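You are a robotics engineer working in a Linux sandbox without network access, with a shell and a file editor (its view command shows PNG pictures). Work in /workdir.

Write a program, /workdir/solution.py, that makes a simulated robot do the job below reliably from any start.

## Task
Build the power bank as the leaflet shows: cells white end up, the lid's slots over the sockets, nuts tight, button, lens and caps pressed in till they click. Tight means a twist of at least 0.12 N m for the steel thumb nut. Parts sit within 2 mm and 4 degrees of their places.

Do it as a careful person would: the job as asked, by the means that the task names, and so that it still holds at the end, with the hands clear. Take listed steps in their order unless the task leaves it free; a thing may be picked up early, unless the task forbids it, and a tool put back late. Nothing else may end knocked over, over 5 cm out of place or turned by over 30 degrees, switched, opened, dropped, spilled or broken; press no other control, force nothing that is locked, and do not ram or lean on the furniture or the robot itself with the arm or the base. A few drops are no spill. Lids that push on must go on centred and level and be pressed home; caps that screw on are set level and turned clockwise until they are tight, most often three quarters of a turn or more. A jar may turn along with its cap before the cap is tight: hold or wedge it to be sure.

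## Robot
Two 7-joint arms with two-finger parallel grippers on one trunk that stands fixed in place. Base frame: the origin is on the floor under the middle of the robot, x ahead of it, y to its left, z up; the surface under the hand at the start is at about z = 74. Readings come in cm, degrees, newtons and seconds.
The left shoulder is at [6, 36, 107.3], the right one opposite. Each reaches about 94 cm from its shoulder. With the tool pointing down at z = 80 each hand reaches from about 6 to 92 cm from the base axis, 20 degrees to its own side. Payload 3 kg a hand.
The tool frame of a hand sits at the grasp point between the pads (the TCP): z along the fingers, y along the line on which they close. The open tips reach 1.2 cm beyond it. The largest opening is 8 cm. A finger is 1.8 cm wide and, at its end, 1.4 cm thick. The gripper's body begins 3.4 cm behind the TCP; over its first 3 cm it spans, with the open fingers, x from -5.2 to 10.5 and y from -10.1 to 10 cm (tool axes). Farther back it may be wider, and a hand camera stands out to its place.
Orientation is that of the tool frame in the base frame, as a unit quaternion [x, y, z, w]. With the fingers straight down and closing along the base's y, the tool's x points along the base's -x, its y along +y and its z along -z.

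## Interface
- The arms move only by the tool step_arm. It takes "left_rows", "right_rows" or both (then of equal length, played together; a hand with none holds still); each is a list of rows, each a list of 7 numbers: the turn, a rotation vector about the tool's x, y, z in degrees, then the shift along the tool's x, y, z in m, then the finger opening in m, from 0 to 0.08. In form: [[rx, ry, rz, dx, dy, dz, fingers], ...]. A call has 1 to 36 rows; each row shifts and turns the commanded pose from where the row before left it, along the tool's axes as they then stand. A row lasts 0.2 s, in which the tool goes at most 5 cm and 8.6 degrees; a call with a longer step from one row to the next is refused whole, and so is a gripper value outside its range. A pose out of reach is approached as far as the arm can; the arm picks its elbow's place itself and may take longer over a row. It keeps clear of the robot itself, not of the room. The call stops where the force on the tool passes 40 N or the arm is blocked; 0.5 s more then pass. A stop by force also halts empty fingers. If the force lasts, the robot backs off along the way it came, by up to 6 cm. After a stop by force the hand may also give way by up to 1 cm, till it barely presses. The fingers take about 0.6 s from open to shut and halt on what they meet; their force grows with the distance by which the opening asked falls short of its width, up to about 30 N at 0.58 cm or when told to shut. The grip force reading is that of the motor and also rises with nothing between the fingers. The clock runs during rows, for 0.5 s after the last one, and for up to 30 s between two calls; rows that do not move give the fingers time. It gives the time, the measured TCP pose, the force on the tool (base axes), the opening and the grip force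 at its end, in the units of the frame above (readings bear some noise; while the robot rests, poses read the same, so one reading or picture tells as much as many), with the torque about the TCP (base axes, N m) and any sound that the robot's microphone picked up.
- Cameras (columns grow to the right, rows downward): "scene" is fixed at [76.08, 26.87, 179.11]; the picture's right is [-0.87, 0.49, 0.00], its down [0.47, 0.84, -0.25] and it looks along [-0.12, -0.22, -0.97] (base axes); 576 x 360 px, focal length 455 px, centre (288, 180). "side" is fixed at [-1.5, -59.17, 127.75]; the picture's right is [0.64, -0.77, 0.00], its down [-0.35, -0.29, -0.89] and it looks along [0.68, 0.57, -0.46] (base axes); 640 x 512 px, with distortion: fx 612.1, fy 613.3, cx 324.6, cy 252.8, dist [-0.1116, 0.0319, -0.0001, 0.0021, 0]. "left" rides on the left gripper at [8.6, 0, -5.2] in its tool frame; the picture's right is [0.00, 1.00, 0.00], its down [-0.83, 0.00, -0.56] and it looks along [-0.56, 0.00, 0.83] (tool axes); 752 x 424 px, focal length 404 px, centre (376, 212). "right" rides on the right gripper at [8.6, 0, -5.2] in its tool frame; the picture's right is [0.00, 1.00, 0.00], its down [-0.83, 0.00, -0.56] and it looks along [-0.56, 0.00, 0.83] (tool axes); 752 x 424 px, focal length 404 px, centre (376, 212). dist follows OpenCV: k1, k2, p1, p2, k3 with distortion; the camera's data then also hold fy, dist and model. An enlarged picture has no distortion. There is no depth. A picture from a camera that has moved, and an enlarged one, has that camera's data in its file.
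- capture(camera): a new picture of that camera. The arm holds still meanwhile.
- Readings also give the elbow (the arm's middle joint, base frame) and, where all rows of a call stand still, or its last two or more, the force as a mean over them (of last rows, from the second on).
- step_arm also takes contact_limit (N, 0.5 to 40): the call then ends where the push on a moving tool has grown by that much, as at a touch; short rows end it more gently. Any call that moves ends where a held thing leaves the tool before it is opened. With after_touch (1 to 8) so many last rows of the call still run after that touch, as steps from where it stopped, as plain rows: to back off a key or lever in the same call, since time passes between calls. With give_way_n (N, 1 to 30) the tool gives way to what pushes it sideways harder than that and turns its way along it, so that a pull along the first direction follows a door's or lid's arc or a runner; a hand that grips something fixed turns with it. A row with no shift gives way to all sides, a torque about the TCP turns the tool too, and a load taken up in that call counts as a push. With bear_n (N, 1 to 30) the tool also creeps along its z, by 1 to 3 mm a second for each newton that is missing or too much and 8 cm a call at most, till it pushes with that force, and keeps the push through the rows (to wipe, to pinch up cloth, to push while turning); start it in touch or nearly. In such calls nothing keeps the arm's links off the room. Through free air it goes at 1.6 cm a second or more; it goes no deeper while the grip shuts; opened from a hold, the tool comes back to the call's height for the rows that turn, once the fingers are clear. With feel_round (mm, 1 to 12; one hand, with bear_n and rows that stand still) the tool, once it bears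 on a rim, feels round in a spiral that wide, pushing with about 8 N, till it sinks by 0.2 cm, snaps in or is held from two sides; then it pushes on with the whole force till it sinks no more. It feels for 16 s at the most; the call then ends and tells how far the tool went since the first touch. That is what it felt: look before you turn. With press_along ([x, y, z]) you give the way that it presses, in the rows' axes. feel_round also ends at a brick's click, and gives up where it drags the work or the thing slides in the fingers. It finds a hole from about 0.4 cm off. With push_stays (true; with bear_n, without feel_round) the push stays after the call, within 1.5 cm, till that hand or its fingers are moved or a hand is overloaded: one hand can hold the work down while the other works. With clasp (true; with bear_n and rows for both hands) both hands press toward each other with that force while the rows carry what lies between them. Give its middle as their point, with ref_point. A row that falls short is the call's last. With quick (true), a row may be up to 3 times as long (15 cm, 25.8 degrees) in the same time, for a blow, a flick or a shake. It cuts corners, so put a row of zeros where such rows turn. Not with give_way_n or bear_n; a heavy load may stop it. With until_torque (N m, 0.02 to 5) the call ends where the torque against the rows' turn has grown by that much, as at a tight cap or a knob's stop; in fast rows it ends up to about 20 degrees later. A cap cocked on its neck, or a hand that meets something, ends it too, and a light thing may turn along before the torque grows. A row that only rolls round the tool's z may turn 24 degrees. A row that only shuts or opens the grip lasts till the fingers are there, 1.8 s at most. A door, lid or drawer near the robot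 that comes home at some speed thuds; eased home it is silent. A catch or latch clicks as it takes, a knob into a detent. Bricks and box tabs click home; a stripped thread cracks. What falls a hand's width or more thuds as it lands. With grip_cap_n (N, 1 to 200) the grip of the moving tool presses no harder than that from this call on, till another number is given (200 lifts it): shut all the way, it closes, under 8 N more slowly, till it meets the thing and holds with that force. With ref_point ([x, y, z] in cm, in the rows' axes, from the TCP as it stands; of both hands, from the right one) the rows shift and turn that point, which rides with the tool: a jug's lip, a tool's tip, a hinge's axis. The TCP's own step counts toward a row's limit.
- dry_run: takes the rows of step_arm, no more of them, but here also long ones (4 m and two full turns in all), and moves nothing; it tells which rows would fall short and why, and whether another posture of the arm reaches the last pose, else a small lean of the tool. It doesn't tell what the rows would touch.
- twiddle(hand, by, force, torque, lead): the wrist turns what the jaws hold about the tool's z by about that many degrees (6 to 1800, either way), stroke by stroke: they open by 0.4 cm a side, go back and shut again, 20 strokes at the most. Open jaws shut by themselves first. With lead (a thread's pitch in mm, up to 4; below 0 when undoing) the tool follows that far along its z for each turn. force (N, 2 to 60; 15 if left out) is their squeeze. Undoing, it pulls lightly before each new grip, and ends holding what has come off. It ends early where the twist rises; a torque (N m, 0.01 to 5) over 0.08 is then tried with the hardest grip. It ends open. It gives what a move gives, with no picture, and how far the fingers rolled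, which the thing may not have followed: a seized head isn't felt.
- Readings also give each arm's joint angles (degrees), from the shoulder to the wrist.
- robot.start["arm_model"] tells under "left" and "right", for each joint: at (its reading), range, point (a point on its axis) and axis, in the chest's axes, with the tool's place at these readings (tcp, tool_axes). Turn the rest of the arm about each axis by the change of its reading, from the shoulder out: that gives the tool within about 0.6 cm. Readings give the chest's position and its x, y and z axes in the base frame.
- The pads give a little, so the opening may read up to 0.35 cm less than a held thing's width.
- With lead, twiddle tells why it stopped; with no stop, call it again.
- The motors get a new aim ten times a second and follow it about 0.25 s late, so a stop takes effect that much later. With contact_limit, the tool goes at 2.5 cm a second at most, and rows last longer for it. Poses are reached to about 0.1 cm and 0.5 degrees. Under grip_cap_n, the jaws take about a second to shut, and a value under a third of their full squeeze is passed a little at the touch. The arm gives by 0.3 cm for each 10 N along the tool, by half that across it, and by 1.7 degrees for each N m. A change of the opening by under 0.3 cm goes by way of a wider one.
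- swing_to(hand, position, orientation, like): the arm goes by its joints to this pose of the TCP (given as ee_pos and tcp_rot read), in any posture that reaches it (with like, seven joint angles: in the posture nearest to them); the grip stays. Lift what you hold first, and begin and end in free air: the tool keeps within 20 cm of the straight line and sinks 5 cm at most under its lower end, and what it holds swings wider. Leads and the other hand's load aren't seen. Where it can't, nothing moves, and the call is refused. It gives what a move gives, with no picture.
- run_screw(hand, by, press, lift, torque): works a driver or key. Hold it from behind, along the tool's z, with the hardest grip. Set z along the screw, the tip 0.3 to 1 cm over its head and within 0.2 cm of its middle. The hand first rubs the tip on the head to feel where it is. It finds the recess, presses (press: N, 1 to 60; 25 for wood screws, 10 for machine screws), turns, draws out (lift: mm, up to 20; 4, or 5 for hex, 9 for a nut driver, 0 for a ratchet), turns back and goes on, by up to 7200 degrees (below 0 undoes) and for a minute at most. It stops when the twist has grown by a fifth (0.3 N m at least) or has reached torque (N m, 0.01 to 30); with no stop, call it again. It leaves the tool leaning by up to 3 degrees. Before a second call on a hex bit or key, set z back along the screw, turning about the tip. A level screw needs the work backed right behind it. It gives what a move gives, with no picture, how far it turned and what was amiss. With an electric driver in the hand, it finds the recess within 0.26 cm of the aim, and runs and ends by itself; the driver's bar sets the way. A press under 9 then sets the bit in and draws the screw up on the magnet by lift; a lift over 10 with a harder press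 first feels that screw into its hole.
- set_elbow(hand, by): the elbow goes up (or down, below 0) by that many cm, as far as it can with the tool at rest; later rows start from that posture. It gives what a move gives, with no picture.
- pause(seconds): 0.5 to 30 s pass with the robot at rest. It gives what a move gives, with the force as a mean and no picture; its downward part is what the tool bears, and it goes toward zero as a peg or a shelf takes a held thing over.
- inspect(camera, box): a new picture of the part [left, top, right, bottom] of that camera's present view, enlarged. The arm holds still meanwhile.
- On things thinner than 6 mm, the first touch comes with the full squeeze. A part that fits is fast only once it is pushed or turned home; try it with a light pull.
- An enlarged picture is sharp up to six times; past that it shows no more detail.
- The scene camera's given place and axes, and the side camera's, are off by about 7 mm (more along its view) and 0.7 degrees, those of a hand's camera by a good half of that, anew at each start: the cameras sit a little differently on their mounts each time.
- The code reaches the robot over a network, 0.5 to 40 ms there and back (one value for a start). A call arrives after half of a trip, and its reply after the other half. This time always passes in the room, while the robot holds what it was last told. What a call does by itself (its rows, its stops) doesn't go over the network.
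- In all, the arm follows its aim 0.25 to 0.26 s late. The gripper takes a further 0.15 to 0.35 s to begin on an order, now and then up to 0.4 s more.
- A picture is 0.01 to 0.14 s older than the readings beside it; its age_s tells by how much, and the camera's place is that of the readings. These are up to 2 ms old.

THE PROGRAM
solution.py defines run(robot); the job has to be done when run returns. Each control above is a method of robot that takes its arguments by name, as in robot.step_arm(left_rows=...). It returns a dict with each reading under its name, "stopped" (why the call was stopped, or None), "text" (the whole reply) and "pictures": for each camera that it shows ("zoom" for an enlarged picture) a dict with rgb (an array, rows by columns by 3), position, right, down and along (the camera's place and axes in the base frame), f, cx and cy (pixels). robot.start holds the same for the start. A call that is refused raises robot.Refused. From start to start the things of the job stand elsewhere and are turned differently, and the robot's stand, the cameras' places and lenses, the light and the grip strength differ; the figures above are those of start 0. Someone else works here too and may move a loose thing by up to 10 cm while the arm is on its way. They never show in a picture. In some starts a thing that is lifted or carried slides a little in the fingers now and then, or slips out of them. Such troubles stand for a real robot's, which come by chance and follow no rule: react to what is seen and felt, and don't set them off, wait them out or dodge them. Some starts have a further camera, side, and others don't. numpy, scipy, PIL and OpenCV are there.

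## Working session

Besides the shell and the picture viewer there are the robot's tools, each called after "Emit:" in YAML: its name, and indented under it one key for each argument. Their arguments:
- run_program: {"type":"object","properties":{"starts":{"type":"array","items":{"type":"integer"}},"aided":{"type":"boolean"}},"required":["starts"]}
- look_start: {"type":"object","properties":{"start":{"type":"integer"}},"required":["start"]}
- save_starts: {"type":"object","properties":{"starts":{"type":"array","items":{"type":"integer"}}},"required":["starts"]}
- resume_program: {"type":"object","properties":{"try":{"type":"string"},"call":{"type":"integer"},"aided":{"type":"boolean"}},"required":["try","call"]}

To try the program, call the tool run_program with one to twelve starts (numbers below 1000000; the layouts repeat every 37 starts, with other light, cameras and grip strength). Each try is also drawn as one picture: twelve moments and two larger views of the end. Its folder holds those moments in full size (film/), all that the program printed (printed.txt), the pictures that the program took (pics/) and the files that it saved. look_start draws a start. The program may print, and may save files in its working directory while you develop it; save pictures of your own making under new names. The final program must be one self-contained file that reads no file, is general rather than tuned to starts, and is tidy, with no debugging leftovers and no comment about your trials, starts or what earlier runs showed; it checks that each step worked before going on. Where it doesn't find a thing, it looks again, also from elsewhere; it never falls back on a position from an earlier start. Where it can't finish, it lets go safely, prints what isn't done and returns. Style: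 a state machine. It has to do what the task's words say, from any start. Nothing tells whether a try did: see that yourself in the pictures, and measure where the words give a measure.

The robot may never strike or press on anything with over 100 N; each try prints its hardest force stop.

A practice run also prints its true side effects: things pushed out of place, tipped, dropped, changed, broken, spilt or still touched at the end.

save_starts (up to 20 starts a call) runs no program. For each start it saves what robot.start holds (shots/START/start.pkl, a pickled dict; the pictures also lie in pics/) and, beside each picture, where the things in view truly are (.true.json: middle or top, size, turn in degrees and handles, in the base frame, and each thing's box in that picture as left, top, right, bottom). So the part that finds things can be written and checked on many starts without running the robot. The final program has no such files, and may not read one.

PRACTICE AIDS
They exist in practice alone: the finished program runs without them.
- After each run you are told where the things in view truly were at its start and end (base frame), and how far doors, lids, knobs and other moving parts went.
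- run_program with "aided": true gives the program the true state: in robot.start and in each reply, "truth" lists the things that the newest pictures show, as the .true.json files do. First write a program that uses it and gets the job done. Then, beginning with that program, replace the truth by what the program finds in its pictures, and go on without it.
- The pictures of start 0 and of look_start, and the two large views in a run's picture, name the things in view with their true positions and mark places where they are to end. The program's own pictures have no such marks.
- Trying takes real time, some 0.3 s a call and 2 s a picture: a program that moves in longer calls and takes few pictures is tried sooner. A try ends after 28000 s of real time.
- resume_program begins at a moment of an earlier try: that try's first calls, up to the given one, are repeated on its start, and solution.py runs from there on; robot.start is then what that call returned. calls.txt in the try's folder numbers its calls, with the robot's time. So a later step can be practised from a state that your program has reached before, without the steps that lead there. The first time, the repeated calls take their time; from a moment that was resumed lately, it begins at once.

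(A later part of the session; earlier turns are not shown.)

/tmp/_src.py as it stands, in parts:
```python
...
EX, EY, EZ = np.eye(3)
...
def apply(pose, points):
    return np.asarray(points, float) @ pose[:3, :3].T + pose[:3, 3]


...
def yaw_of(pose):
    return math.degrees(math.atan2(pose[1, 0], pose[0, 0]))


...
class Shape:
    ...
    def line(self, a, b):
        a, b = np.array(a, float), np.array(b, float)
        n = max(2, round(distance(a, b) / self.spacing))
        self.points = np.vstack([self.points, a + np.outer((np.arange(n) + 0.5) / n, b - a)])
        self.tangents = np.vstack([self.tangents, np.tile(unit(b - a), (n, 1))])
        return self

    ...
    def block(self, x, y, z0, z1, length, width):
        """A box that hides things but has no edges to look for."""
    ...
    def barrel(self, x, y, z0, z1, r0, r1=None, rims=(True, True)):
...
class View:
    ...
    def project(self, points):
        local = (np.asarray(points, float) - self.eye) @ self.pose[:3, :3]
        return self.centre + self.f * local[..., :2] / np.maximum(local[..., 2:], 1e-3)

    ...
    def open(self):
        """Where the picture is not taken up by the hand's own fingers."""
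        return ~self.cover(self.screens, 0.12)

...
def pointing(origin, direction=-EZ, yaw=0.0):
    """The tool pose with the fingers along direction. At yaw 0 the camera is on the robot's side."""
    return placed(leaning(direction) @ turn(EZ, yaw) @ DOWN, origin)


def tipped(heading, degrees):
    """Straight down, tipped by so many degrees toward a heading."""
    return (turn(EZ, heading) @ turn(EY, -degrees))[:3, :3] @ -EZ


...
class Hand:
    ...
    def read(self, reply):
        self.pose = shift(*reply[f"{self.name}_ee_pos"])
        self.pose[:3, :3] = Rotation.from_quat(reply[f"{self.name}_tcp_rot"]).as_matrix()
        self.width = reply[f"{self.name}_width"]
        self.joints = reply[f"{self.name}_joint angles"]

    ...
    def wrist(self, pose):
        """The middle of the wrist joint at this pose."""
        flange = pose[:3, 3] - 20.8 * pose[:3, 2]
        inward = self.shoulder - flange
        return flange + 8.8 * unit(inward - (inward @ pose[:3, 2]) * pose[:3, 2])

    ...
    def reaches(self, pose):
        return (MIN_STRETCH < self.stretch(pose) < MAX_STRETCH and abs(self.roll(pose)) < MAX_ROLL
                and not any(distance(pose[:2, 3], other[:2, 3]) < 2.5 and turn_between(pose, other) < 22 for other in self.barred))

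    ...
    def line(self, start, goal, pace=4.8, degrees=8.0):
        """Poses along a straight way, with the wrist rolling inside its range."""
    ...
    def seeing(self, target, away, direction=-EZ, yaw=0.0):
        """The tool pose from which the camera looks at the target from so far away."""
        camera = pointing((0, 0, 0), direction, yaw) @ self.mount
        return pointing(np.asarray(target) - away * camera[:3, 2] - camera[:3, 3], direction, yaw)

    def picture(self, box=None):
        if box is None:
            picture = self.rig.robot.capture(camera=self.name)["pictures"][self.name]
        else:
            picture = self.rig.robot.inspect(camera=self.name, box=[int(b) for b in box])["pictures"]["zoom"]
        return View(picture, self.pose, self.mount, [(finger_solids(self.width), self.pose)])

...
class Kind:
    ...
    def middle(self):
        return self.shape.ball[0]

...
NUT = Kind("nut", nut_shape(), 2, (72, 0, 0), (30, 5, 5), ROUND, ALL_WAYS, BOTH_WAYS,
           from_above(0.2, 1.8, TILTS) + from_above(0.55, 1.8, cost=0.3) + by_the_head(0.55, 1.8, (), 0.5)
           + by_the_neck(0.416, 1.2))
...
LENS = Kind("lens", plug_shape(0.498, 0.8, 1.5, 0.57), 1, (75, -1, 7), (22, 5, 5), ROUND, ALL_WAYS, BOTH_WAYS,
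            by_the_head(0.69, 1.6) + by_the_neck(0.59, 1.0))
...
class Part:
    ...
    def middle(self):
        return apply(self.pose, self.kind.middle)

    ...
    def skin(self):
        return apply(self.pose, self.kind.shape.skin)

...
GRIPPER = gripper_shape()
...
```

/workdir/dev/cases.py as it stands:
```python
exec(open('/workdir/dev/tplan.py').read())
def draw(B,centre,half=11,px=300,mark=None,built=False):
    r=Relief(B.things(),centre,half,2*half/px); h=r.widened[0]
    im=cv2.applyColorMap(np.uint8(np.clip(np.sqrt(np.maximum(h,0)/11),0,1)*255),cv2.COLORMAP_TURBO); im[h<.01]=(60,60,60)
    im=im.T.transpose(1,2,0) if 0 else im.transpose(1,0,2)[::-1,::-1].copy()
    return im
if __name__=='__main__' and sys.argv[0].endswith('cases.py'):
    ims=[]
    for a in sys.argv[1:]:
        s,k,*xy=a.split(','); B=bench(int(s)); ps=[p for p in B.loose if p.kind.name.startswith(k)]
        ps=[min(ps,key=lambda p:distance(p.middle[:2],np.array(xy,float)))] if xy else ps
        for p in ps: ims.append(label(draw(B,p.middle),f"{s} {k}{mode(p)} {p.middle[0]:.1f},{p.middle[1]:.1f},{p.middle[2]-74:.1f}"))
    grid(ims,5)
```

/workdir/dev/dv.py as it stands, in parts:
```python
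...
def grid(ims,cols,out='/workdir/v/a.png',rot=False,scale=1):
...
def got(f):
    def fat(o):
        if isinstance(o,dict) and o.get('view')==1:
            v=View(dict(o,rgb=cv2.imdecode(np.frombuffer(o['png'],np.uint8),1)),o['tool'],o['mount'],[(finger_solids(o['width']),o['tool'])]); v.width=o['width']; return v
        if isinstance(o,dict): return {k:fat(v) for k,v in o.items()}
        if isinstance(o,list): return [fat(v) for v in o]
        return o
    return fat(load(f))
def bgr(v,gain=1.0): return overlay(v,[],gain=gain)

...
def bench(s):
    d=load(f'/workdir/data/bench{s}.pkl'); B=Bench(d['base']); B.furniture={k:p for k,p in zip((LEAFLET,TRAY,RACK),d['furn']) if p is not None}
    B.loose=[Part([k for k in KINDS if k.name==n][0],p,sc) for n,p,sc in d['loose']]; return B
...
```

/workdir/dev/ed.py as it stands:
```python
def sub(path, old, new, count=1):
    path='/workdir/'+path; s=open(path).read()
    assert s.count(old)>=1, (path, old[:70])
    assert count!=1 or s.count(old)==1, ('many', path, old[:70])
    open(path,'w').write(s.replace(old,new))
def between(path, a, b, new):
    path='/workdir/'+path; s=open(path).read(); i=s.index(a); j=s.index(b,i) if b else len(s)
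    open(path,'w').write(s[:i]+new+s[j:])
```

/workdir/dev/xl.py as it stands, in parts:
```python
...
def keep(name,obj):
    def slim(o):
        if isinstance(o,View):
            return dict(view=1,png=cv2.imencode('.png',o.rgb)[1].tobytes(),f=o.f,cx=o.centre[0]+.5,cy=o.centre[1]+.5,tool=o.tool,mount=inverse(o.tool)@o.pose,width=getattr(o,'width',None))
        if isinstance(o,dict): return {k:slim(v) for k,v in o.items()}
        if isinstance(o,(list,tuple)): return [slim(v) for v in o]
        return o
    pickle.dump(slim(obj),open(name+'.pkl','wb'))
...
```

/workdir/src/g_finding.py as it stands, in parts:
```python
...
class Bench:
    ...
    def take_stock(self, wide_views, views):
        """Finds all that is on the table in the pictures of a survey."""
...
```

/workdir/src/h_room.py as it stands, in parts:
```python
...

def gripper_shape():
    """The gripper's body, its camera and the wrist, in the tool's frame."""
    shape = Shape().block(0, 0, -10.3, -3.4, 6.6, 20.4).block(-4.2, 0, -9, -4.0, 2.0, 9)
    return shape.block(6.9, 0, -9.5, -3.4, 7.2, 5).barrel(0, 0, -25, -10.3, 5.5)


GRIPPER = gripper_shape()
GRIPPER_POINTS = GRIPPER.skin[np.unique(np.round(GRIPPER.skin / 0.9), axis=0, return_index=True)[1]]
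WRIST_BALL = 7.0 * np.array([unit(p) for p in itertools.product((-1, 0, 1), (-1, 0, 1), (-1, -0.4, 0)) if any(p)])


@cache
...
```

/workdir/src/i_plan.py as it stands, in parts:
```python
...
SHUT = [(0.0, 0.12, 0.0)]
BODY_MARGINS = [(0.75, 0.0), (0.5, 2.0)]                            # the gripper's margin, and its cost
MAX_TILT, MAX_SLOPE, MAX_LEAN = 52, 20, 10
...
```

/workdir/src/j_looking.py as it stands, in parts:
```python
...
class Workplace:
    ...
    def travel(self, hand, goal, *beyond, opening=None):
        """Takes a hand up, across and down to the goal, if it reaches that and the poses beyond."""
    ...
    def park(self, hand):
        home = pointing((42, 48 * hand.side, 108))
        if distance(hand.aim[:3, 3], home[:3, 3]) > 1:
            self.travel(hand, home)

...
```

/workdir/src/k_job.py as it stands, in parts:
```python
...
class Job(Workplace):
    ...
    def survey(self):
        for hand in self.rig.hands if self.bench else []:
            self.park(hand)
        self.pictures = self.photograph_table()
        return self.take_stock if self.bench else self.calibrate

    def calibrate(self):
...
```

Emit:
run_program:
  starts: [212,190,205,203,201]
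  aided: true

```text
start 212: the program ran to its end; ended at 285 s after 175 calls; force stops 0; side effects: none; picture: runs/041_start212/film.png
truly, at the start (base frame, cm): lithium cell middle [61.4, 32.1, 77.2], turned -60.0 degrees; lithium cell middle [43.8, 10.2, 77.2], turned -136.0 degrees; lithium cell middle [54.0, 8.5, 77.2], turned -148.0 degrees; lithium cell middle [60.6, 11.4, 77.6], turned 51.0 degrees; lithium cell middle [70.7, 25.7, 77.2], turned 9.0 degrees; lithium cell middle [65.4, 20.2, 77.6], turned 145.0 degrees; lithium cell middle [76.2, 13.3, 77.2], turned 106.0 degrees; lithium cell middle [79.4, 8.9, 77.2], turned 130.0 degrees; upright charging board middle [76.2, -22.0, 77.4], turned -90.0 degrees; contact bar middle [54.2, -4.3, 74.4], turned -82.0 degrees; contact bar middle [48.6, -28.5, 74.4], turned 172.0 degrees; socket board middle [67.5, -22.0, 76.7], turned -90.0 degrees; aluminium sleeve middle [78.0, 31.1, 77.9], turned -84.0 degrees; power bank lid middle [74.5, -36.0, 76.5], turned -90.0 degrees; steel thumb nut middle [72.9, -28.8, 76.0], turned -78.0 degrees; steel thumb nut middle [79.7, -47.4, 74.6], turned -122.0 degrees
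truly, at the end (base frame, cm): lithium cell middle [61.4, 32.1, 77.2], turned -60.0 degrees; lithium cell middle [43.8, 10.2, 77.2], turned -136.0 degrees; lithium cell middle [54.0, 8.5, 77.2], turned -148.0 degrees; lithium cell middle [60.6, 11.4, 77.6], turned 51.0 degrees; lithium cell middle [70.7, 25.7, 77.2], turned 9.0 degrees; lithium cell middle [65.4, 20.2, 77.6], turned 145.0 degrees; lithium cell middle [76.2, 13.3, 77.2], turned 106.0 degrees; lithium cell middle [79.4, 8.9, 77.2], turned 130.0 degrees; upright charging board middle [76.2, -22.0, 77.4], turned -90.0 degrees; contact bar middle [54.2, -4.3, 74.4], turned -82.0 degrees; contact bar middle [48.6, -28.5, 74.4], turned 172.0 degrees; socket board middle [67.5, -22.0, 76.7], turned -90.0 degrees; aluminium sleeve middle [78.0, 31.1, 77.9], turned -84.0 degrees; power bank lid middle [74.5, -36.0, 76.5], turned -90.0 degrees; steel thumb nut middle [72.9, -28.8, 76.0], turned -78.0 degrees; steel thumb nut middle [79.7, -47.4, 74.6], turned -122.0 degrees
-5.5 0 free [-5.41  0.05 -8.76]
-4.6 0 hit [-4.63  0.22 -4.51]
-3.8 0 hit [-3.76  0.04 -4.5 ]
-3 0 hit [-3.01  0.06 -4.51]
-2.3 0 free [-2.28 -0.03 -7.8 ]
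2.3 0 hit [ 2.26  0.11 -7.4 ]
3 0 free [ 3.07  0.06 -7.74]
3.8 0 free [ 3.88 -0.03 -8.33]
5 0 hit [ 5.    0.06 -7.97]
6 0 free [ 5.97 -0.03 -7.61]
7 0 free [ 7.06  0.06 -6.91]
8 0 hit [ 7.93  0.01 -5.95]
9 0 hit [ 8.96  0.03 -5.27]
10 0 hit [10.03 -0.02 -5.38]
10.8 0 free [10.79 -0.06 -6.42]
-5 -9.5 free [-4.91 -9.44 -7.99]
-4 -9.5 free [-4.01 -9.42 -7.31]
-3.2 -9.5 free [-3.15 -9.43 -7.1 ]
-2.5 -9.5 free [-2.53 -9.47 -7.46]
-1.8 -9.5 hit [-1.86 -9.39 -3.9 ]
-1 -9.5 hit [-1.05 -9.54 -3.6 ]
0 -9.5 hit [ 0.01 -9.56 -3.61]
1 -9.5 hit [ 0.95 -9.43 -3.5 ]
1.8 -9.5 hit [ 1.84 -9.55 -4.2 ]
2.5 -9.5 hit [ 2.32 -9.5  -7.47]
3.2 -9.5 free [ 3.22 -9.56 -8.83]
4 -9.5 free [ 4.01 -9.55 -7.57]
5.5 -9.5 free [ 5.44 -9.39 -7.61]

start 190: the program crashed; ended at 58 s after 65 calls; force stops 0; side effects: none; picture: runs/041_start190/film.png
truly, at the start (base frame, cm): lithium cell middle [72.6, 26.4, 77.2], turned 162.0 degrees; lithium cell middle [70.5, 11.8, 77.6], turned -41.0 degrees; lithium cell middle [70.7, 7.4, 77.6], turned 6.0 degrees; lithium cell middle [64.3, -1.9, 77.2], turned 29.0 degrees; lithium cell middle [68.6, 26.3, 77.2], turned 166.0 degrees; lithium cell middle [75.3, 11.9, 77.6], turned 147.0 degrees; lithium cell middle [82.6, 10.5, 77.2], turned -42.0 degrees; lithium cell middle [87.2, 8.8, 77.2], turned 125.0 degrees; upright charging board middle [86.2, -27.0, 77.4], turned -90.0 degrees; contact bar middle [50.1, -32.3, 74.4], turned -109.0 degrees; contact bar middle [87.9, -56.0, 74.4], turned -39.0 degrees; socket board middle [77.5, -27.0, 76.7], turned -90.0 degrees; aluminium sleeve middle [85.4, 23.0, 77.9], turned -148.0 degrees; power bank lid middle [84.5, -41.0, 76.5], turned -90.0 degrees; steel thumb nut middle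 [79.0, -36.4, 76.0], turned 63.0 degrees; steel thumb nut middle [57.2, -37.5, 74.6], turned -6.0 degrees
truly, at the end (base frame, cm): lithium cell middle [72.6, 26.4, 77.2], turned 162.0 degrees; lithium cell middle [70.5, 11.8, 77.6], turned -41.0 degrees; lithium cell middle [70.7, 7.4, 77.6], turned 6.0 degrees; lithium cell middle [64.3, -1.9, 77.2], turned 29.0 degrees; lithium cell middle [68.6, 26.3, 77.2], turned 166.0 degrees; lithium cell middle [75.3, 11.9, 77.6], turned 147.0 degrees; lithium cell middle [82.6, 10.5, 77.2], turned -42.0 degrees; lithium cell middle [87.2, 8.8, 77.2], turned 125.0 degrees; upright charging board middle [86.2, -27.0, 77.4], turned -90.0 degrees; contact bar middle [50.1, -32.3, 74.4], turned -109.0 degrees; contact bar middle [87.9, -56.0, 74.4], turned -39.0 degrees; socket board middle [77.5, -27.0, 76.7], turned -90.0 degrees; aluminium sleeve middle [85.4, 23.0, 77.9], turned -148.0 degrees; power bank lid middle [84.5, -41.0, 76.5], turned -90.0 degrees; steel thumb nut middle [79.0, -36.4, 76.0], turned 63.0 degrees; steel thumb nut middle [57.2, -37.5, 74.6], turned -6.0 degrees
Traceback (most recent call last):
  File "solution.py", line 2502, in run
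    J=Job(robot); J.survey(); J.calibrate(); J.take_stock()
                              ~~~~~~~~~~~^^
  File "solution.py", line 2079, in calibrate
    raise Setback("the cameras don't agree on the base")
<run_path>.Setback: the cameras don't agree on the base

start 205: the program ran to its end; ended at 262 s after 162 calls; force stops 0; side effects: none; picture: runs/041_start205/film.png
truly, at the start (base frame, cm): lithium cell middle [60.0, 23.8, 77.2], turned -166.0 degrees; lithium cell middle [65.6, 15.2, 77.6], turned -43.0 degrees; lithium cell middle [55.0, 6.6, 77.2], turned 46.0 degrees; lithium cell middle [65.6, 6.4, 77.6], turned 51.0 degrees; lithium cell middle [55.0, 25.0, 77.2], turned 76.0 degrees; lithium cell middle [82.9, 17.3, 77.2], turned -132.0 degrees; lithium cell middle [70.4, 10.8, 77.6], turned -168.0 degrees; lithium cell middle [70.4, 6.4, 77.6], turned -121.0 degrees; upright charging board middle [85.6, -29.5, 77.4], turned -96.0 degrees; contact bar middle [68.6, -19.4, 74.4], turned 8.0 degrees; contact bar middle [56.7, -40.4, 74.4], turned -131.0 degrees; socket board middle [77.0, -28.5, 76.7], turned -96.0 degrees; aluminium sleeve middle [82.7, 7.1, 77.9], turned 62.0 degrees; power bank lid middle [82.4, -43.2, 76.5], turned -96.0 degrees; steel thumb nut middle [75.9, -54.1, 74.9], turned 39.0 degrees; steel thumb nut middle [71.8, -50.1, 74.8], turned -36.0 degrees
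truly, at the end (base frame, cm): lithium cell middle [60.0, 23.8, 77.2], turned -166.0 degrees; lithium cell middle [65.6, 15.2, 77.6], turned -43.0 degrees; lithium cell middle [55.0, 6.6, 77.2], turned 46.0 degrees; lithium cell middle [65.6, 6.4, 77.6], turned 51.0 degrees; lithium cell middle [55.0, 25.0, 77.2], turned 76.0 degrees; lithium cell middle [82.9, 17.3, 77.2], turned -132.0 degrees; lithium cell middle [70.4, 10.8, 77.6], turned -168.0 degrees; lithium cell middle [70.4, 6.4, 77.6], turned -121.0 degrees; upright charging board middle [85.6, -29.5, 77.4], turned -96.0 degrees; contact bar middle [68.6, -19.4, 74.4], turned 8.0 degrees; contact bar middle [56.7, -40.4, 74.4], turned -131.0 degrees; socket board middle [77.0, -28.5, 76.7], turned -96.0 degrees; aluminium sleeve middle [82.7, 7.1, 77.9], turned 62.0 degrees; power bank lid middle [82.4, -43.2, 76.5], turned -96.0 degrees; steel thumb nut middle [75.9, -54.1, 74.9], turned 39.0 degrees; steel thumb nut middle [71.8, -50.1, 74.8], turned -36.0 degrees
-5 4 free [-4.99  4.14 -8.8 ]
-4 4 free [-4.09  4.07 -8.74]
-3.2 4 hit [-3.11  3.98 -8.46]
-2.5 4 free [-2.58  3.91 -8.36]
-1.8 4 hit [-1.76  4.07 -3.6 ]
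-1 4 hit [-1.08  4.08 -3.36]
0 4 hit [ 0.01  3.95 -3.39]
1 4 hit [ 1.09  3.94 -3.39]
1.8 4 hit [ 1.75  4.11 -3.5 ]
2.5 4 free [ 2.53  3.9  -6.25]
3.2 4 free [ 3.21  3.87 -6.16]
4 4 free [ 3.98  3.9  -5.88]
5.5 4 skip
-5 -7 free [-5.07 -6.91 -7.81]
-4 -7 free [-4.06 -6.95 -7.87]
-3.2 -7 free [-3.31 -7.06 -7.89]
-2.5 -7 free [-2.63 -7.16 -8.87]
-1.8 -7 hit [-1.95 -7.03 -4.06]
-1 -7 hit [-0.9  -7.09 -3.38]
0 -7 hit [-0.09 -6.96 -3.37]
1 -7 hit [ 1.02 -7.04 -3.38]
1.8 -7 hit [ 1.89 -6.97 -3.83]
2.5 -7 hit [ 2.45 -7.03 -8.36]
3.2 -7 free [ 3.32 -7.04 -8.67]
4 -7 free [ 4.05 -7.04 -8.88]
5.5 -7 free [ 5.63 -7.08 -8.8 ]

start 203: the program ran to its end; ended at 215 s after 143 calls; force stops 0; side effects: none; picture: runs/041_start203/film.png
truly, at the start (base frame, cm): lithium cell middle [47.5, 32.7, 77.2], turned -51.0 degrees; lithium cell middle [62.0, 28.2, 77.6], turned -43.0 degrees; lithium cell middle [51.3, 23.3, 77.2], turned 123.0 degrees; lithium cell middle [55.7, 13.4, 77.2], turned -63.0 degrees; lithium cell middle [71.1, 40.8, 77.2], turned 156.0 degrees; lithium cell middle [66.8, 28.2, 77.6], turned 145.0 degrees; lithium cell middle [66.8, 23.8, 77.6], turned -168.0 degrees; lithium cell middle [77.3, 21.0, 77.2], turned 117.0 degrees; upright charging board middle [76.2, -12.0, 77.4], turned -90.0 degrees; contact bar middle [79.1, 4.0, 74.4], turned 128.0 degrees; contact bar middle [46.4, -13.8, 74.4], turned -63.0 degrees; socket board middle [67.5, -12.0, 76.7], turned -90.0 degrees; aluminium sleeve middle [77.6, 27.5, 77.9], turned 9.0 degrees; power bank lid middle [74.5, -26.0, 76.5], turned -90.0 degrees; steel thumb nut middle [73.7, -3.4, 74.6], turned -147.0 degrees; steel thumb nut middle [41.5, -24.1, 74.6], turned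 61.0 degrees
truly, at the end (base frame, cm): lithium cell middle [47.5, 32.7, 77.2], turned -51.0 degrees; lithium cell middle [62.0, 28.2, 77.6], turned -43.0 degrees; lithium cell middle [51.3, 23.3, 77.2], turned 123.0 degrees; lithium cell middle [55.7, 13.4, 77.2], turned -63.0 degrees; lithium cell middle [71.1, 40.8, 77.2], turned 156.0 degrees; lithium cell middle [66.8, 28.2, 77.6], turned 145.0 degrees; lithium cell middle [66.8, 23.8, 77.6], turned -168.0 degrees; lithium cell middle [77.3, 21.0, 77.2], turned 117.0 degrees; upright charging board middle [76.2, -12.0, 77.4], turned -90.0 degrees; contact bar middle [81.7, 12.3, 74.4], turned 128.0 degrees; contact bar middle [46.4, -13.8, 74.4], turned -63.0 degrees; socket board middle [67.5, -12.0, 76.7], turned -90.0 degrees; aluminium sleeve middle [77.6, 27.5, 77.9], turned 9.0 degrees; power bank lid middle [74.5, -26.0, 76.5], turned -90.0 degrees; steel thumb nut middle [73.7, -3.4, 74.6], turned -147.0 degrees; steel thumb nut middle [41.5, -24.1, 74.6], turned 61.0 degrees
-5 7 free [-4.9   6.96 -6.88]
-4 7 free [-3.96  7.08 -6.82]
-3.2 7 free [-3.19  7.06 -6.96]
-2.5 7 free [-2.49  7.04 -6.8 ]
-1.8 7 hit [-1.8   7.09 -3.67]
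-1 7 hit [-1.02  7.06 -3.43]
0 7 skip
1 7 skip
1.8 7 skip
2.5 7 skip
3.2 7 skip
4 7 skip
5.5 7 skip
-5 -4 free [-4.88 -4.07 -7.44]
-4 -4 free [-3.86 -4.09 -7.52]
-3.2 -4 free [-3.29 -3.97 -7.58]
-2.5 -4 free [-2.51 -3.92 -8.06]
-1.8 -4 hit [-1.79 -3.98 -3.65]
-1 -4 hit [-1.1  -3.95 -3.41]
0 -4 hit [-0.08 -4.08 -3.41]
1 -4 hit [ 0.97 -3.92 -3.42]
1.8 -4 hit [ 1.74 -4.05 -3.54]
2.5 -4 free [ 2.55 -3.94 -6.72]
3.2 -4 free [ 3.24 -4.07 -6.62]
4 -4 free [ 4.01 -3.93 -6.72]
5.5 -4 free [ 5.44 -4.03 -6.69]

start 201: the program ran to its end; ended at 224 s after 138 calls; force stops 0; side effects: none; picture: runs/041_start201/film.png
truly, at the start (base frame, cm): lithium cell middle [46.2, 34.4, 77.2], turned 115.0 degrees; lithium cell middle [42.5, 27.7, 77.2], turned -7.0 degrees; lithium cell middle [60.3, 25.4, 77.6], turned 5.0 degrees; lithium cell middle [60.4, 21.0, 77.6], turned 52.0 degrees; lithium cell middle [52.9, 32.1, 77.2], turned 5.0 degrees; lithium cell middle [74.7, 24.4, 77.2], turned -90.0 degrees; lithium cell middle [65.1, 25.5, 77.6], turned -167.0 degrees; lithium cell middle [79.3, 16.4, 77.2], turned 116.0 degrees; upright charging board middle [76.2, -12.0, 77.4], turned -90.0 degrees; contact bar middle [56.7, -19.2, 75.8], turned 132.0 degrees; contact bar middle [48.7, -26.7, 74.4], turned 11.0 degrees; socket board middle [67.5, -12.0, 76.7], turned -90.0 degrees; aluminium sleeve middle [79.7, 38.4, 77.9], turned -168.0 degrees; power bank lid middle [74.5, -26.0, 76.5], turned -90.0 degrees; steel thumb nut middle [85.5, -23.4, 74.6], turned 180.0 degrees; steel thumb nut middle [59.0, 9.0, 74.6], turned -132.0 degrees
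truly, at the end (base frame, cm): lithium cell middle [46.2, 34.4, 77.2], turned 115.0 degrees; lithium cell middle [42.5, 27.7, 77.2], turned -7.0 degrees; lithium cell middle [60.3, 25.4, 77.6], turned 5.0 degrees; lithium cell middle [60.4, 21.0, 77.6], turned 52.0 degrees; lithium cell middle [52.9, 32.1, 77.2], turned 5.0 degrees; lithium cell middle [74.7, 24.4, 77.2], turned -90.0 degrees; lithium cell middle [65.1, 25.5, 77.6], turned -167.0 degrees; lithium cell middle [79.3, 16.4, 77.2], turned 116.0 degrees; upright charging board middle [76.2, -12.0, 77.4], turned -90.0 degrees; contact bar middle [56.7, -19.2, 75.8], turned 132.0 degrees; contact bar middle [48.7, -26.7, 74.4], turned 11.0 degrees; socket board middle [67.5, -12.0, 76.7], turned -90.0 degrees; aluminium sleeve middle [79.7, 38.4, 77.9], turned -168.0 degrees; power bank lid middle [74.5, -26.0, 76.5], turned -90.0 degrees; steel thumb nut middle [85.5, -23.4, 74.6], turned 180.0 degrees; steel thumb nut middle [59.0, 9.0, 74.6], turned -132.0 degrees
-5 5.5 free [-5.06  5.52 -6.93]
-4 5.5 free [-4.05  5.62 -6.94]
-3.2 5.5 free [-3.22  5.53 -6.99]
-2.5 5.5 free [-2.54  5.53 -6.96]
-1.8 5.5 hit [-1.88  5.55 -3.69]
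-1 5.5 hit [-0.93  5.46 -3.38]
0 5.5 skip
1 5.5 skip
1.8 5.5 skip
2.5 5.5 skip
3.2 5.5 skip
4 5.5 skip
5.5 5.5 skip
-5.5 -2 free [-5.56 -2.01 -8.6 ]
-4.6 -2 free [-4.58 -1.98 -8.17]
-3.8 -2 free [-3.67 -1.91 -8.18]
-3 -2 free [-3.07 -2.1  -7.81]
-2.3 -2 free [-2.29 -2.01 -7.82]
2.3 -2 free [ 2.46 -2.03 -7.88]
3 -2 free [ 3.05 -1.95 -7.87]
3.8 -2 free [ 3.8  -1.89 -8.4 ]
5 -2 free [ 4.98 -1.93 -8.56]
6 -2 free [ 5.95 -1.97 -8.75]
7 -2 skip
8 -2 skip
9 -2 skip
10 -2 skip
10.8 -2 skip
```

```bash
cd /workdir; cat > dev/x_photo.py <<'EOF'
def run(robot):
    J=Job(robot); J.survey(); J.calibrate(); J.take_stock()
    L,R=J.rig.left,J.rig.right; out=[]
    J.park(R)
    for yaw in (0,90,180,-90):
        g=pointing((52,14,98),-EZ,yaw)
        if not L.reaches(g): print('no',yaw); continue
        J.park(R); J.travel(L,g,opening=8.0)
        t=apply(L.pose,(0,0,-12))
        p=R.seeing(t,42,tipped(90,56),90)
        p=R.seeing(t,42,tipped(90,75),-90) if not R.reaches(p) else p
        try: J.travel(R,p)
        except Setback as e: print(e); continue
        out.append(dict(v=R.picture(),pose=L.pose,wrist=L.wrist(L.pose)))
    keep('photo',out)
EOF
dev/mk dev/x_photo.py
```

```text
2515 solution.py
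```

Emit:
run_program:
  starts: [212]
  aided: true

```text
start 212: the program ran to its end; ended at 132 s after 102 calls; force stops 0; side effects: none; picture: runs/042_start212/film.png
truly, at the start (base frame, cm): lithium cell middle [61.4, 32.1, 77.2], turned -60.0 degrees; lithium cell middle [43.8, 10.2, 77.2], turned -136.0 degrees; lithium cell middle [54.0, 8.5, 77.2], turned -148.0 degrees; lithium cell middle [60.6, 11.4, 77.6], turned 51.0 degrees; lithium cell middle [70.7, 25.7, 77.2], turned 9.0 degrees; lithium cell middle [65.4, 20.2, 77.6], turned 145.0 degrees; lithium cell middle [76.2, 13.3, 77.2], turned 106.0 degrees; lithium cell middle [79.4, 8.9, 77.2], turned 130.0 degrees; upright charging board middle [76.2, -22.0, 77.4], turned -90.0 degrees; contact bar middle [54.2, -4.3, 74.4], turned -82.0 degrees; contact bar middle [48.6, -28.5, 74.4], turned 172.0 degrees; socket board middle [67.5, -22.0, 76.7], turned -90.0 degrees; aluminium sleeve middle [78.0, 31.1, 77.9], turned -84.0 degrees; power bank lid middle [74.5, -36.0, 76.5], turned -90.0 degrees; steel thumb nut middle [72.9, -28.8, 76.0], turned -78.0 degrees; steel thumb nut middle [79.7, -47.4, 74.6], turned -122.0 degrees
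truly, at the end (base frame, cm): lithium cell middle [61.4, 32.1, 77.2], turned -60.0 degrees; lithium cell middle [43.8, 10.2, 77.2], turned -136.0 degrees; lithium cell middle [54.0, 8.5, 77.2], turned -148.0 degrees; lithium cell middle [60.6, 11.4, 77.6], turned 51.0 degrees; lithium cell middle [70.7, 25.7, 77.2], turned 9.0 degrees; lithium cell middle [65.4, 20.2, 77.6], turned 145.0 degrees; lithium cell middle [76.2, 13.3, 77.2], turned 106.0 degrees; lithium cell middle [79.4, 8.9, 77.2], turned 130.0 degrees; upright charging board middle [76.2, -22.0, 77.4], turned -90.0 degrees; contact bar middle [54.2, -4.3, 74.4], turned -82.0 degrees; contact bar middle [48.6, -28.5, 74.4], turned 172.0 degrees; socket board middle [67.5, -22.0, 76.7], turned -90.0 degrees; aluminium sleeve middle [78.0, 31.1, 77.9], turned -84.0 degrees; power bank lid middle [74.5, -36.0, 76.5], turned -90.0 degrees; steel thumb nut middle [72.9, -28.8, 76.0], turned -78.0 degrees; steel thumb nut middle [79.7, -47.4, 74.6], turned -122.0 degrees
no 90
```

```bash
cd /workdir; cat > /tmp/ph.py <<'EOF'
exec(open('/workdir/dev/dv.py').read())
o=got('/workdir/runs/042_start212/photo.pkl')
ims=[]
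for q in o:
    v=q['v']; im=cv2.resize(bgr(v,1.2),None,fx=1.5,fy=1.5,interpolation=cv2.INTER_CUBIC)
    for c in GRIPPER.corners:
        P=(v.project(apply(q['pose'],c))+.5)*1.5
        if len(c)==8:
            for a in range(8):
                for b in (1,2,4):
                    if a<a^b: cv2.line(im,tuple(P[a].astype(int)),tuple(P[a^b].astype(int)),(0,255,255),1,cv2.LINE_AA)
        else: cv2.polylines(im,[cv2.convexHull(P.astype(np.int32))],True,(255,0,255),1,cv2.LINE_AA)
    ims.append(im[:,250:880])
grid(ims,3)
EOF
OMP_NUM_THREADS=1 python3 /tmp/ph.py
```

```text
(no output)
```

View /workdir/v/a.png

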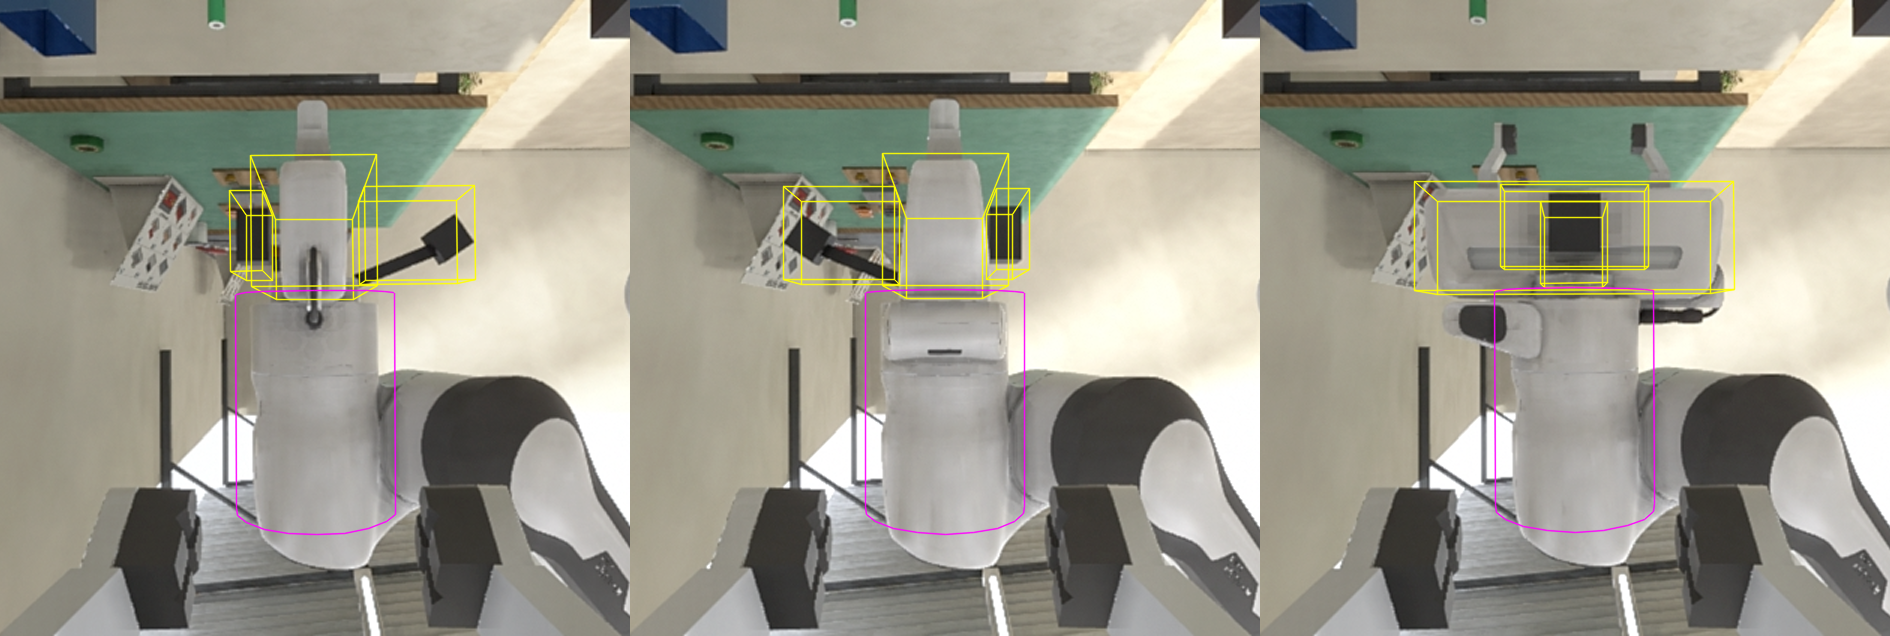

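```bash
cd /workdir; cat > /tmp/e.py <<'EOF'
import sys; sys.path.insert(0,'/workdir/dev')
from ed import *
between('src/h_room.py',"def gripper_shape():","WRIST_BALL",'''def gripper_shape():
    """The gripper's body, the box on its back, the camera on its bracket, and the wrist with its lead and handle."""
    shape = Shape().block(0, 0, -7.3, -3.4, 4.2, 20.4).block(0, 0, -10.3, -7.3, 6.2, 20.4).block(-3.7, 0, -9, -4.4, 3.2, 3.8)
    shape.block(9.1, 0, -8.5, -4.7, 3.4, 4.6).block(5.2, 0, -10, -7.2, 4.4, 2)
    return shape.barrel(0, 0, -25, -10.3, 4.8).block(0, -7.6, -12.8, -7, 1.4, 6.2).block(0, 6, -14.8, -10.6, 7.2, 6.4)


GRIPPER = gripper_shape()
GRIPPER_POINTS = np.vstack([GRIPPER.skin[np.unique(np.round(GRIPPER.skin / 0.9), axis=0, return_index=True)[1]],
                            GRIPPER.skin[GRIPPER.skin[:, 2] > -4.8]])
''')
sub('src/i_plan.py',"BODY_MARGINS = [(0.75, 0.0), (0.5, 2.0)]                            #","BODY_MARGINS = [(1.0, 0.0), (0.5, 1.5), (0.25, 4.0)]                #")
EOF
python3 /tmp/e.py; export OMP_NUM_THREADS=1; python3 /tmp/ph.py; time dev/tp
```

```text
185 cont+z:snatRt7>put_Rt7=22.9 8s
186 @0:cap+z:dragRt12[-3, 0]=34.8(4s) @0:cap+z:snatRt7>put_Rt7=21.6 13s
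187 @0:cap+z:pickR>put_R=3.6 cont+z:dragR[-2, -2]=32.1 **contact bar NONE [('+z', [94.3, -37.8, 74.4])](0s) 12s
188 9s
189 cont+z:pickLt28>put_Lt28>pickR>carrR^0.61=10.0 7s
190 cell+z:pickLt21>put_Lt15>pickR>carrR^1.25=10.5 8s
191 @0:cont+z~8:snatLt19>put_Lt19=26.4 6s
192 @0:nut+z:dragRt24[-1, 3]=33.8(4s) cont+z:snatRt16>put_Rt16=23.6 slee+y:pickLt50>put_Lt40>pickL>carrL=11.1 12s
193 @0:cap-z:pickR>put_R=3.5 lens-z:pickRt28>handLt94>carrL=9.6 10s
194 6s
195 @0:cap+z:pickLt7>put_Lt7=5.7 7s
196 7s
197 @0:cont+z:pickR>put_R=3.8 cont+z:snatRt7>put_Rt7=22.3 7s
198 @0:cap+y:snatRt7>put_Rt7=21.3 cell+z:pickLt47>put_Lt47>pickL>carrL^1.25=12.6 cap+y:pickR>handLt45>put_L>pickL>carrL=15.1 13s
199 cell+z:pickR>carrR=1.3(6s) cell+z:pickR>carrR=1.7(5s) cell+z:pickR>carrR=2.1(5s) cell+z:pickRt10>carrR=2.3(5s) cell+z:pickL>carrL=2.5(5s) **nut NONE [('+z', [66.9, 8.5, 74.6])](1s) 43s
200 @0:lens-z:pickRt17>put_Rt7=7.3 cell+z:pickRt23>put_Rt15>pickR>carrR^1.25=10.8 9s
201 5s
202 @0:cont-z:dragRt24[1, -12]=34.5(3s) cell+z:pickRt13>put_Rt7>pickR>carrR^1.25=9.7 cont+z~40:snatR>put_R=20.4 cont-z:snatRt28>put_Rt28=25.6 14s
203 @0:cont+z:snatLt7>put_Lt7=21.7 @0:cap-z:pickLt15>put_Lt15=5.0 9s
204 6s
205 @0:cont+z:snatR>put_R=20.9 nut+y:pickR>handLt45>put_L>pickR>carrR=12.2(3s) 10s
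206 @0:cap+z:snatRt40>put_Rt40=25.3 cell+z:pickLt33>put_Lt28>pickR>carrR^1.25=12.1 cell+z:pickRt32>put_Rt28>pickR>carrR^1.25=12.3 lens+y:pickLt18>handRt83>carrRt15=11.4 cap+z:pickRt43>put_Rt40>pickR>carrR=12.6 9s
207 butt-z:pickRt40>handLt90>carrLt28=11.1 7s
208 @0:lens-z:pickR>put_R=6.9 @0:nut+y:snatRt15>put_Rt15=22.5 nut+y:pickR>handLt45>put_L>pickR>carrR=11.8(4s) 12s
209 cell+z:pickRt23>put_Rt15>pickR>carrR^1.25=10.5 cont+z:snatRt15>put_Rt15=23.5 8s
210 6s
211 6s
212 6s
213 @0:cont+z:snatR>put_R=22.4 **nut NONE [('+y~21', [48.1, 8.2, 75.0])](1s) 10s
214 @0:cap+z:pickLt15>put_Lt15=5.2 8s
215 cont+z:snatRt12>put_Rt12^0.02=23.3 7s
216 @0:cont+z:snatRt7>put_Rt7=23.7 cont+z~24:snatR>put_R=20.4 nut+y:pickR>handLt45>handRt90>carrR=13.6 11s
217 cap+z:pickRt40>put_Rt40>pickL>carrL=13.2 9s
218 **charging board NONE [('+z', [81.4, -26.8, 77.4])](0s) 7s
219 **charging board NONE [('+z', [80.9, -29.0, 77.4])](0s) 6s
220 6s
221 @0:cont+z:snatRt24>put_Rt24=24.1 8s
real	3m6.614s
user	5m25.075s
sys	0m0.745s
```

View /workdir/v/a.png

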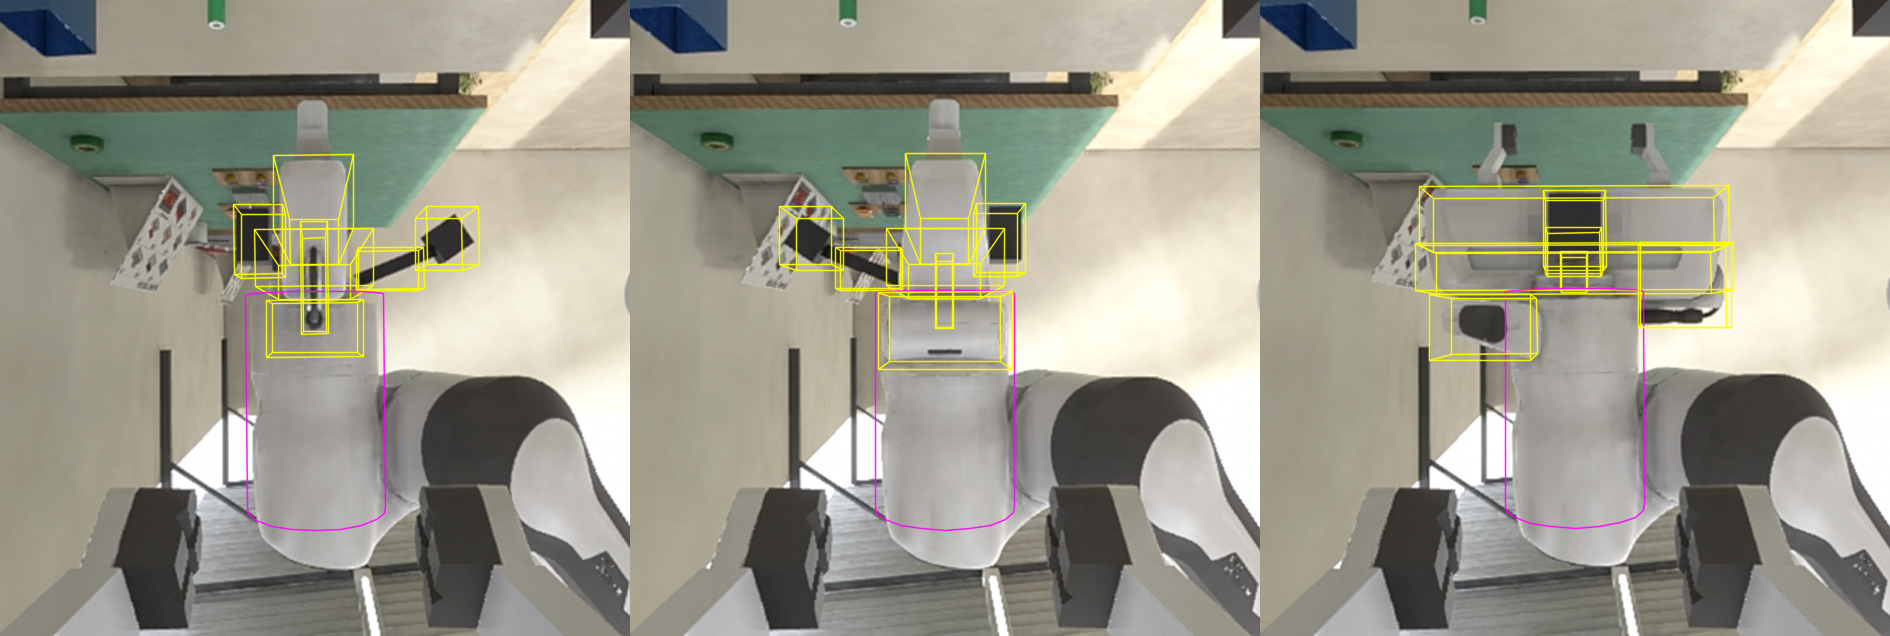

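```bash
cd /workdir; export OMP_NUM_THREADS=1; python3 dev/cases.py 187,cont,94.3,-37.8 199,nut,66.9,8.5 213,nut,48.1,8.2 218,charg 219,charg 186,cap,78.2,-5 192,nut 202,cont; python3 - <<'EOF'
exec(open('/workdir/dev/dv.py').read())
for s in (187,199,213,218,219):
    B=bench(s); print(s,'base',B.base[:2,3],[(p[:2,3].round(1),round(yaw_of(p))) for p in B.furniture.values()],[(p.kind.name,p.middle.round(1),round(p.score,2)) for p in B.loose if p.kind in(NUT,LENS)])
EOF
```

```text
187 base [ 68.99  -10.007] [(array([85. , -8.3]), -94), (array([ 67.5, -34.5]), -90), (array([63., 13.]), -90)] [('lens', array([ 46. , -36.1,  74.7]), np.float32(0.7)), ('nut', array([ 72.7, -22.8,  76. ]), np.float32(0.69)), ('nut', array([ 60.3, -15.6,  74.6]), np.float32(0.64))]
199 base [ 73.988 -10.005] [(array([91.6, -4.9]), -89), (array([ 72.5, -34.6]), -90), (array([67.5, 16.7]), -65)] [('lens', array([ 46. , -35.8,  74.8]), np.float32(0.96)), ('nut', array([ 52.3, -38.2,  74.7]), np.float32(0.94)), ('nut', array([66.9,  8.5, 74.6]), np.float64(0.61))]
213 base [68.985 -5.004] [(array([ 86.4, -16.9]), -91), (array([ 71.3, -29.9]), -88), (array([49.3, 14.9]), -60)] [('nut', array([62.3, -8.4, 74.7]), np.float32(0.6)), ('lens', array([ 47. , -21.2,  74.8]), np.float32(0.59)), ('nut', array([48.1,  8.2, 75. ]), np.float32(0.56))]
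218 base [69. -5.] [(array([86.3, -5. ]), -90), (array([ 72. , -33.4]), -96), (array([61.9, 15.5]), -88)] [('nut', array([60. , -9.6, 74.6]), np.float32(0.68)), ('lens', array([ 86.6, -39.9,  74.8]), np.float32(0.65)), ('nut', array([78.3, -8.8, 74.6]), np.float32(0.63))]
219 base [ 69.012 -10.013] [(array([ 86.3, -10. ]), -90), (array([ 71.9, -36.1]), -92), (array([69.4, 11.9]), -101)] [('nut', array([64.2, -0.8, 74.6]), np.float32(0.68)), ('lens', array([ 53.5, -56.8,  74.7]), np.float32(0.54)), ('lens', array([51.8, 54.4, 74.7]), np.float32(0.31))]
```

View /workdir/v/a.png

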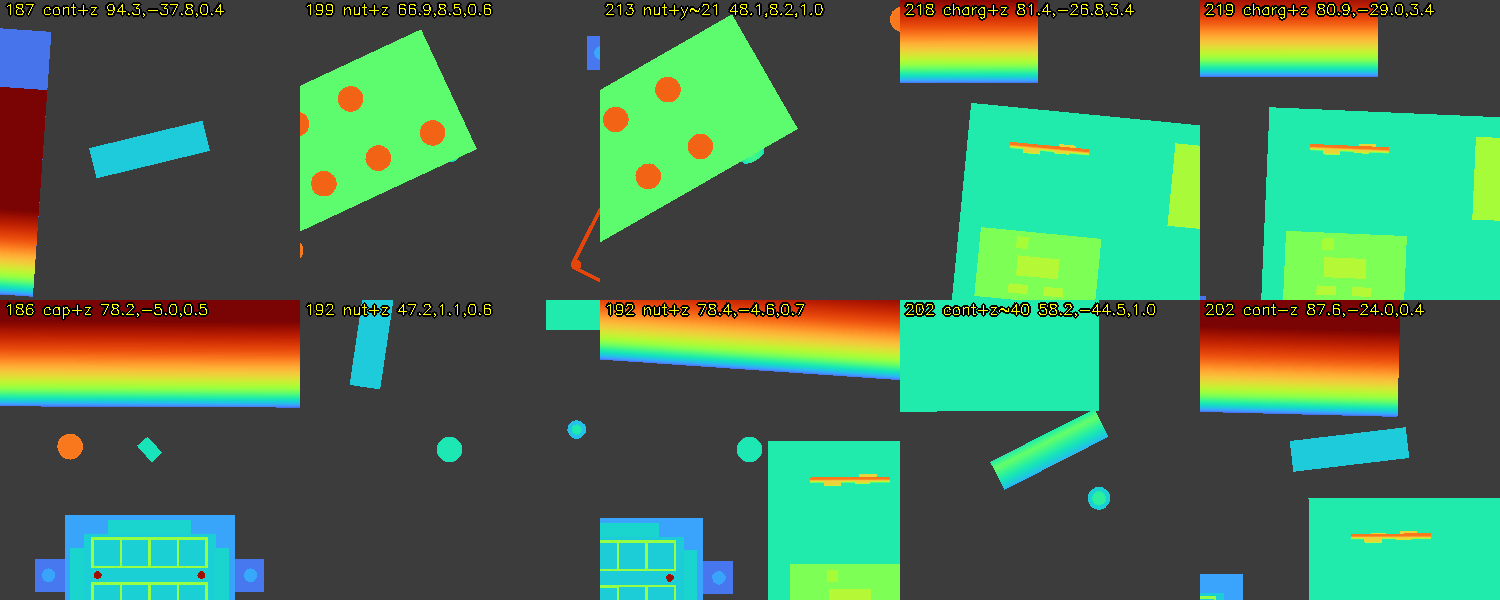

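```bash
cd /workdir; for f in runs/03[4-9]_*/log.txt runs/040_*/log.txt; do awk -v r=$(basename $(dirname $f)) '/^==/{st=$5" "$6" "$7} /left the tool/{print r, st, $1,$2,$4,$5,$6,$7, substr($0,index($0,"stopped in row"),17), (index($0,"heard")?substr($0,index($0,"heard"),40):"")}' $f; done | cut -c1-170; ls runs | grep -E "^03[4-9]|^040" | wc -l; grep -h "left the tool" runs/040_start257/log.txt | cut -c1-500
```

```text
037_start201 pick cell(1)  #93 137s L4 46.05,34.44,10.31 err[-0.16 0.05 stopped in row 4  
037_start201 pick cell(1)  !! SETBACK cell didn't come along: stopped in row 4  
037_start203 let_go charging board(8) #283 384s R36 48.15,2.02,12.19 err[0.15 0.02 stopped in row 17 
037_start226 pick cell(6)  #274 358s L4 40.98,2.00,10.21 err[-0.02 -0.05 stopped in row 4  
037_start226 pick cell(6)  !! SETBACK cell didn't come along: stopped in row 4  
038_start226 seat nut(14)  #447 644s L20 68.73,8.12,13.75 err[-0.27 -0.65 stopped in row 19 heard: thud | stopped in row 19 (left ha
038_start226 seat nut(14)  !! SETBACK left hand was stopped stopped in row 19 
038_start227 seat cell(5)  #235 327s R20 63.29,-7.86,18.26 err[-14.08 5.32 stopped in row 10 heard: thud | stopped in row 10 (right h
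038_start227 seat cell(5)  !! SETBACK right hand was stopped stopped in row 10 
038_start227 pick cell(6)  #349 474s L4 87.14,8.89,10.22 err[-0.04 0.07 stopped in row 4  
038_start227 pick cell(6)  !! SETBACK cell didn't come along: stopped in row 4  
039_start246 hand_over button(16)  #204 279s R0 53.77,-3.78,25.03 err[-3.39 37.23    #204 279s swin heard: thud, thud | stopped (right hand)
039_start246 hand_over button(16)  !! SETBACK right hand was stopped !! SETBACK the ri 
039_start250 pick cell(0)  #175 240s L2 51.27,-6.35,10.05 err[-0.01 0.03 stopped in row 2  
039_start250 pick cell(0)  !! SETBACK cell didn't come along: stopped in row 2  
039_start250 pick cell(1)  #263 337s R2 57.76,-3.03,10.26 err[ 0. stopped in row 2  
039_start250 pick cell(1)  !! SETBACK cell didn't come along: stopped in row 2  
040_start250 carry charging board(8) #396 527s R15 77.08,-17.54,18.98 err[ 8.08 stopped in row 7  
040_start250 carry charging board(8) !! SETBACK right hand was stopped stopped in row 7  
040_start254 measure cell(1)  #181 244s R18 54.57,-2.83,18.48 err[ 2.57 stopped in row 15 heard: thud | stopped in row 15 (right h
040_start254 measure cell(1)  !! SETBACK right hand was stopped stopped in row 15 
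040_start254 carry charging board(8) #464 591s R15 73.00,-14.54,18.42 err[ 4. stopped in row 8  
040_start254 carry charging board(8) !! SETBACK right hand was stopped stopped in row 8  
040_start256 carry lid(13)  #495 654s R17 72.96,-23.32,13.70 err[ 3.95 stopped in row 11 heard: thud | stopped in row 11 (right h
040_start256 carry lid(13)  !! SETBACK right hand was stopped stopped in row 11 
040_start257 carry cell(7)  #323 420s L20 72.96,0.69,19.12 err[0.63 1.63 stopped in row 17 heard: thud | stopped in row 17 (left ha
040_start257 carry cell(7)  !! SETBACK left hand was stopped stopped in row 17 
39
   #323 420s step L20 72.96,0.69,19.12 err[0.63 1.63 3.84] F[-0.2 -1.6  0. ] w0.0 q16,46,17,72,-11,61,-39  heard: thud | stopped in row 17 (left hand): the held thing left the tool; the commanded pose is now the measured one
!! SETBACK the left hand was stopped on its way: stopped in row 17 (left hand): the held thing left the tool; the commanded pose is now the measured one
```

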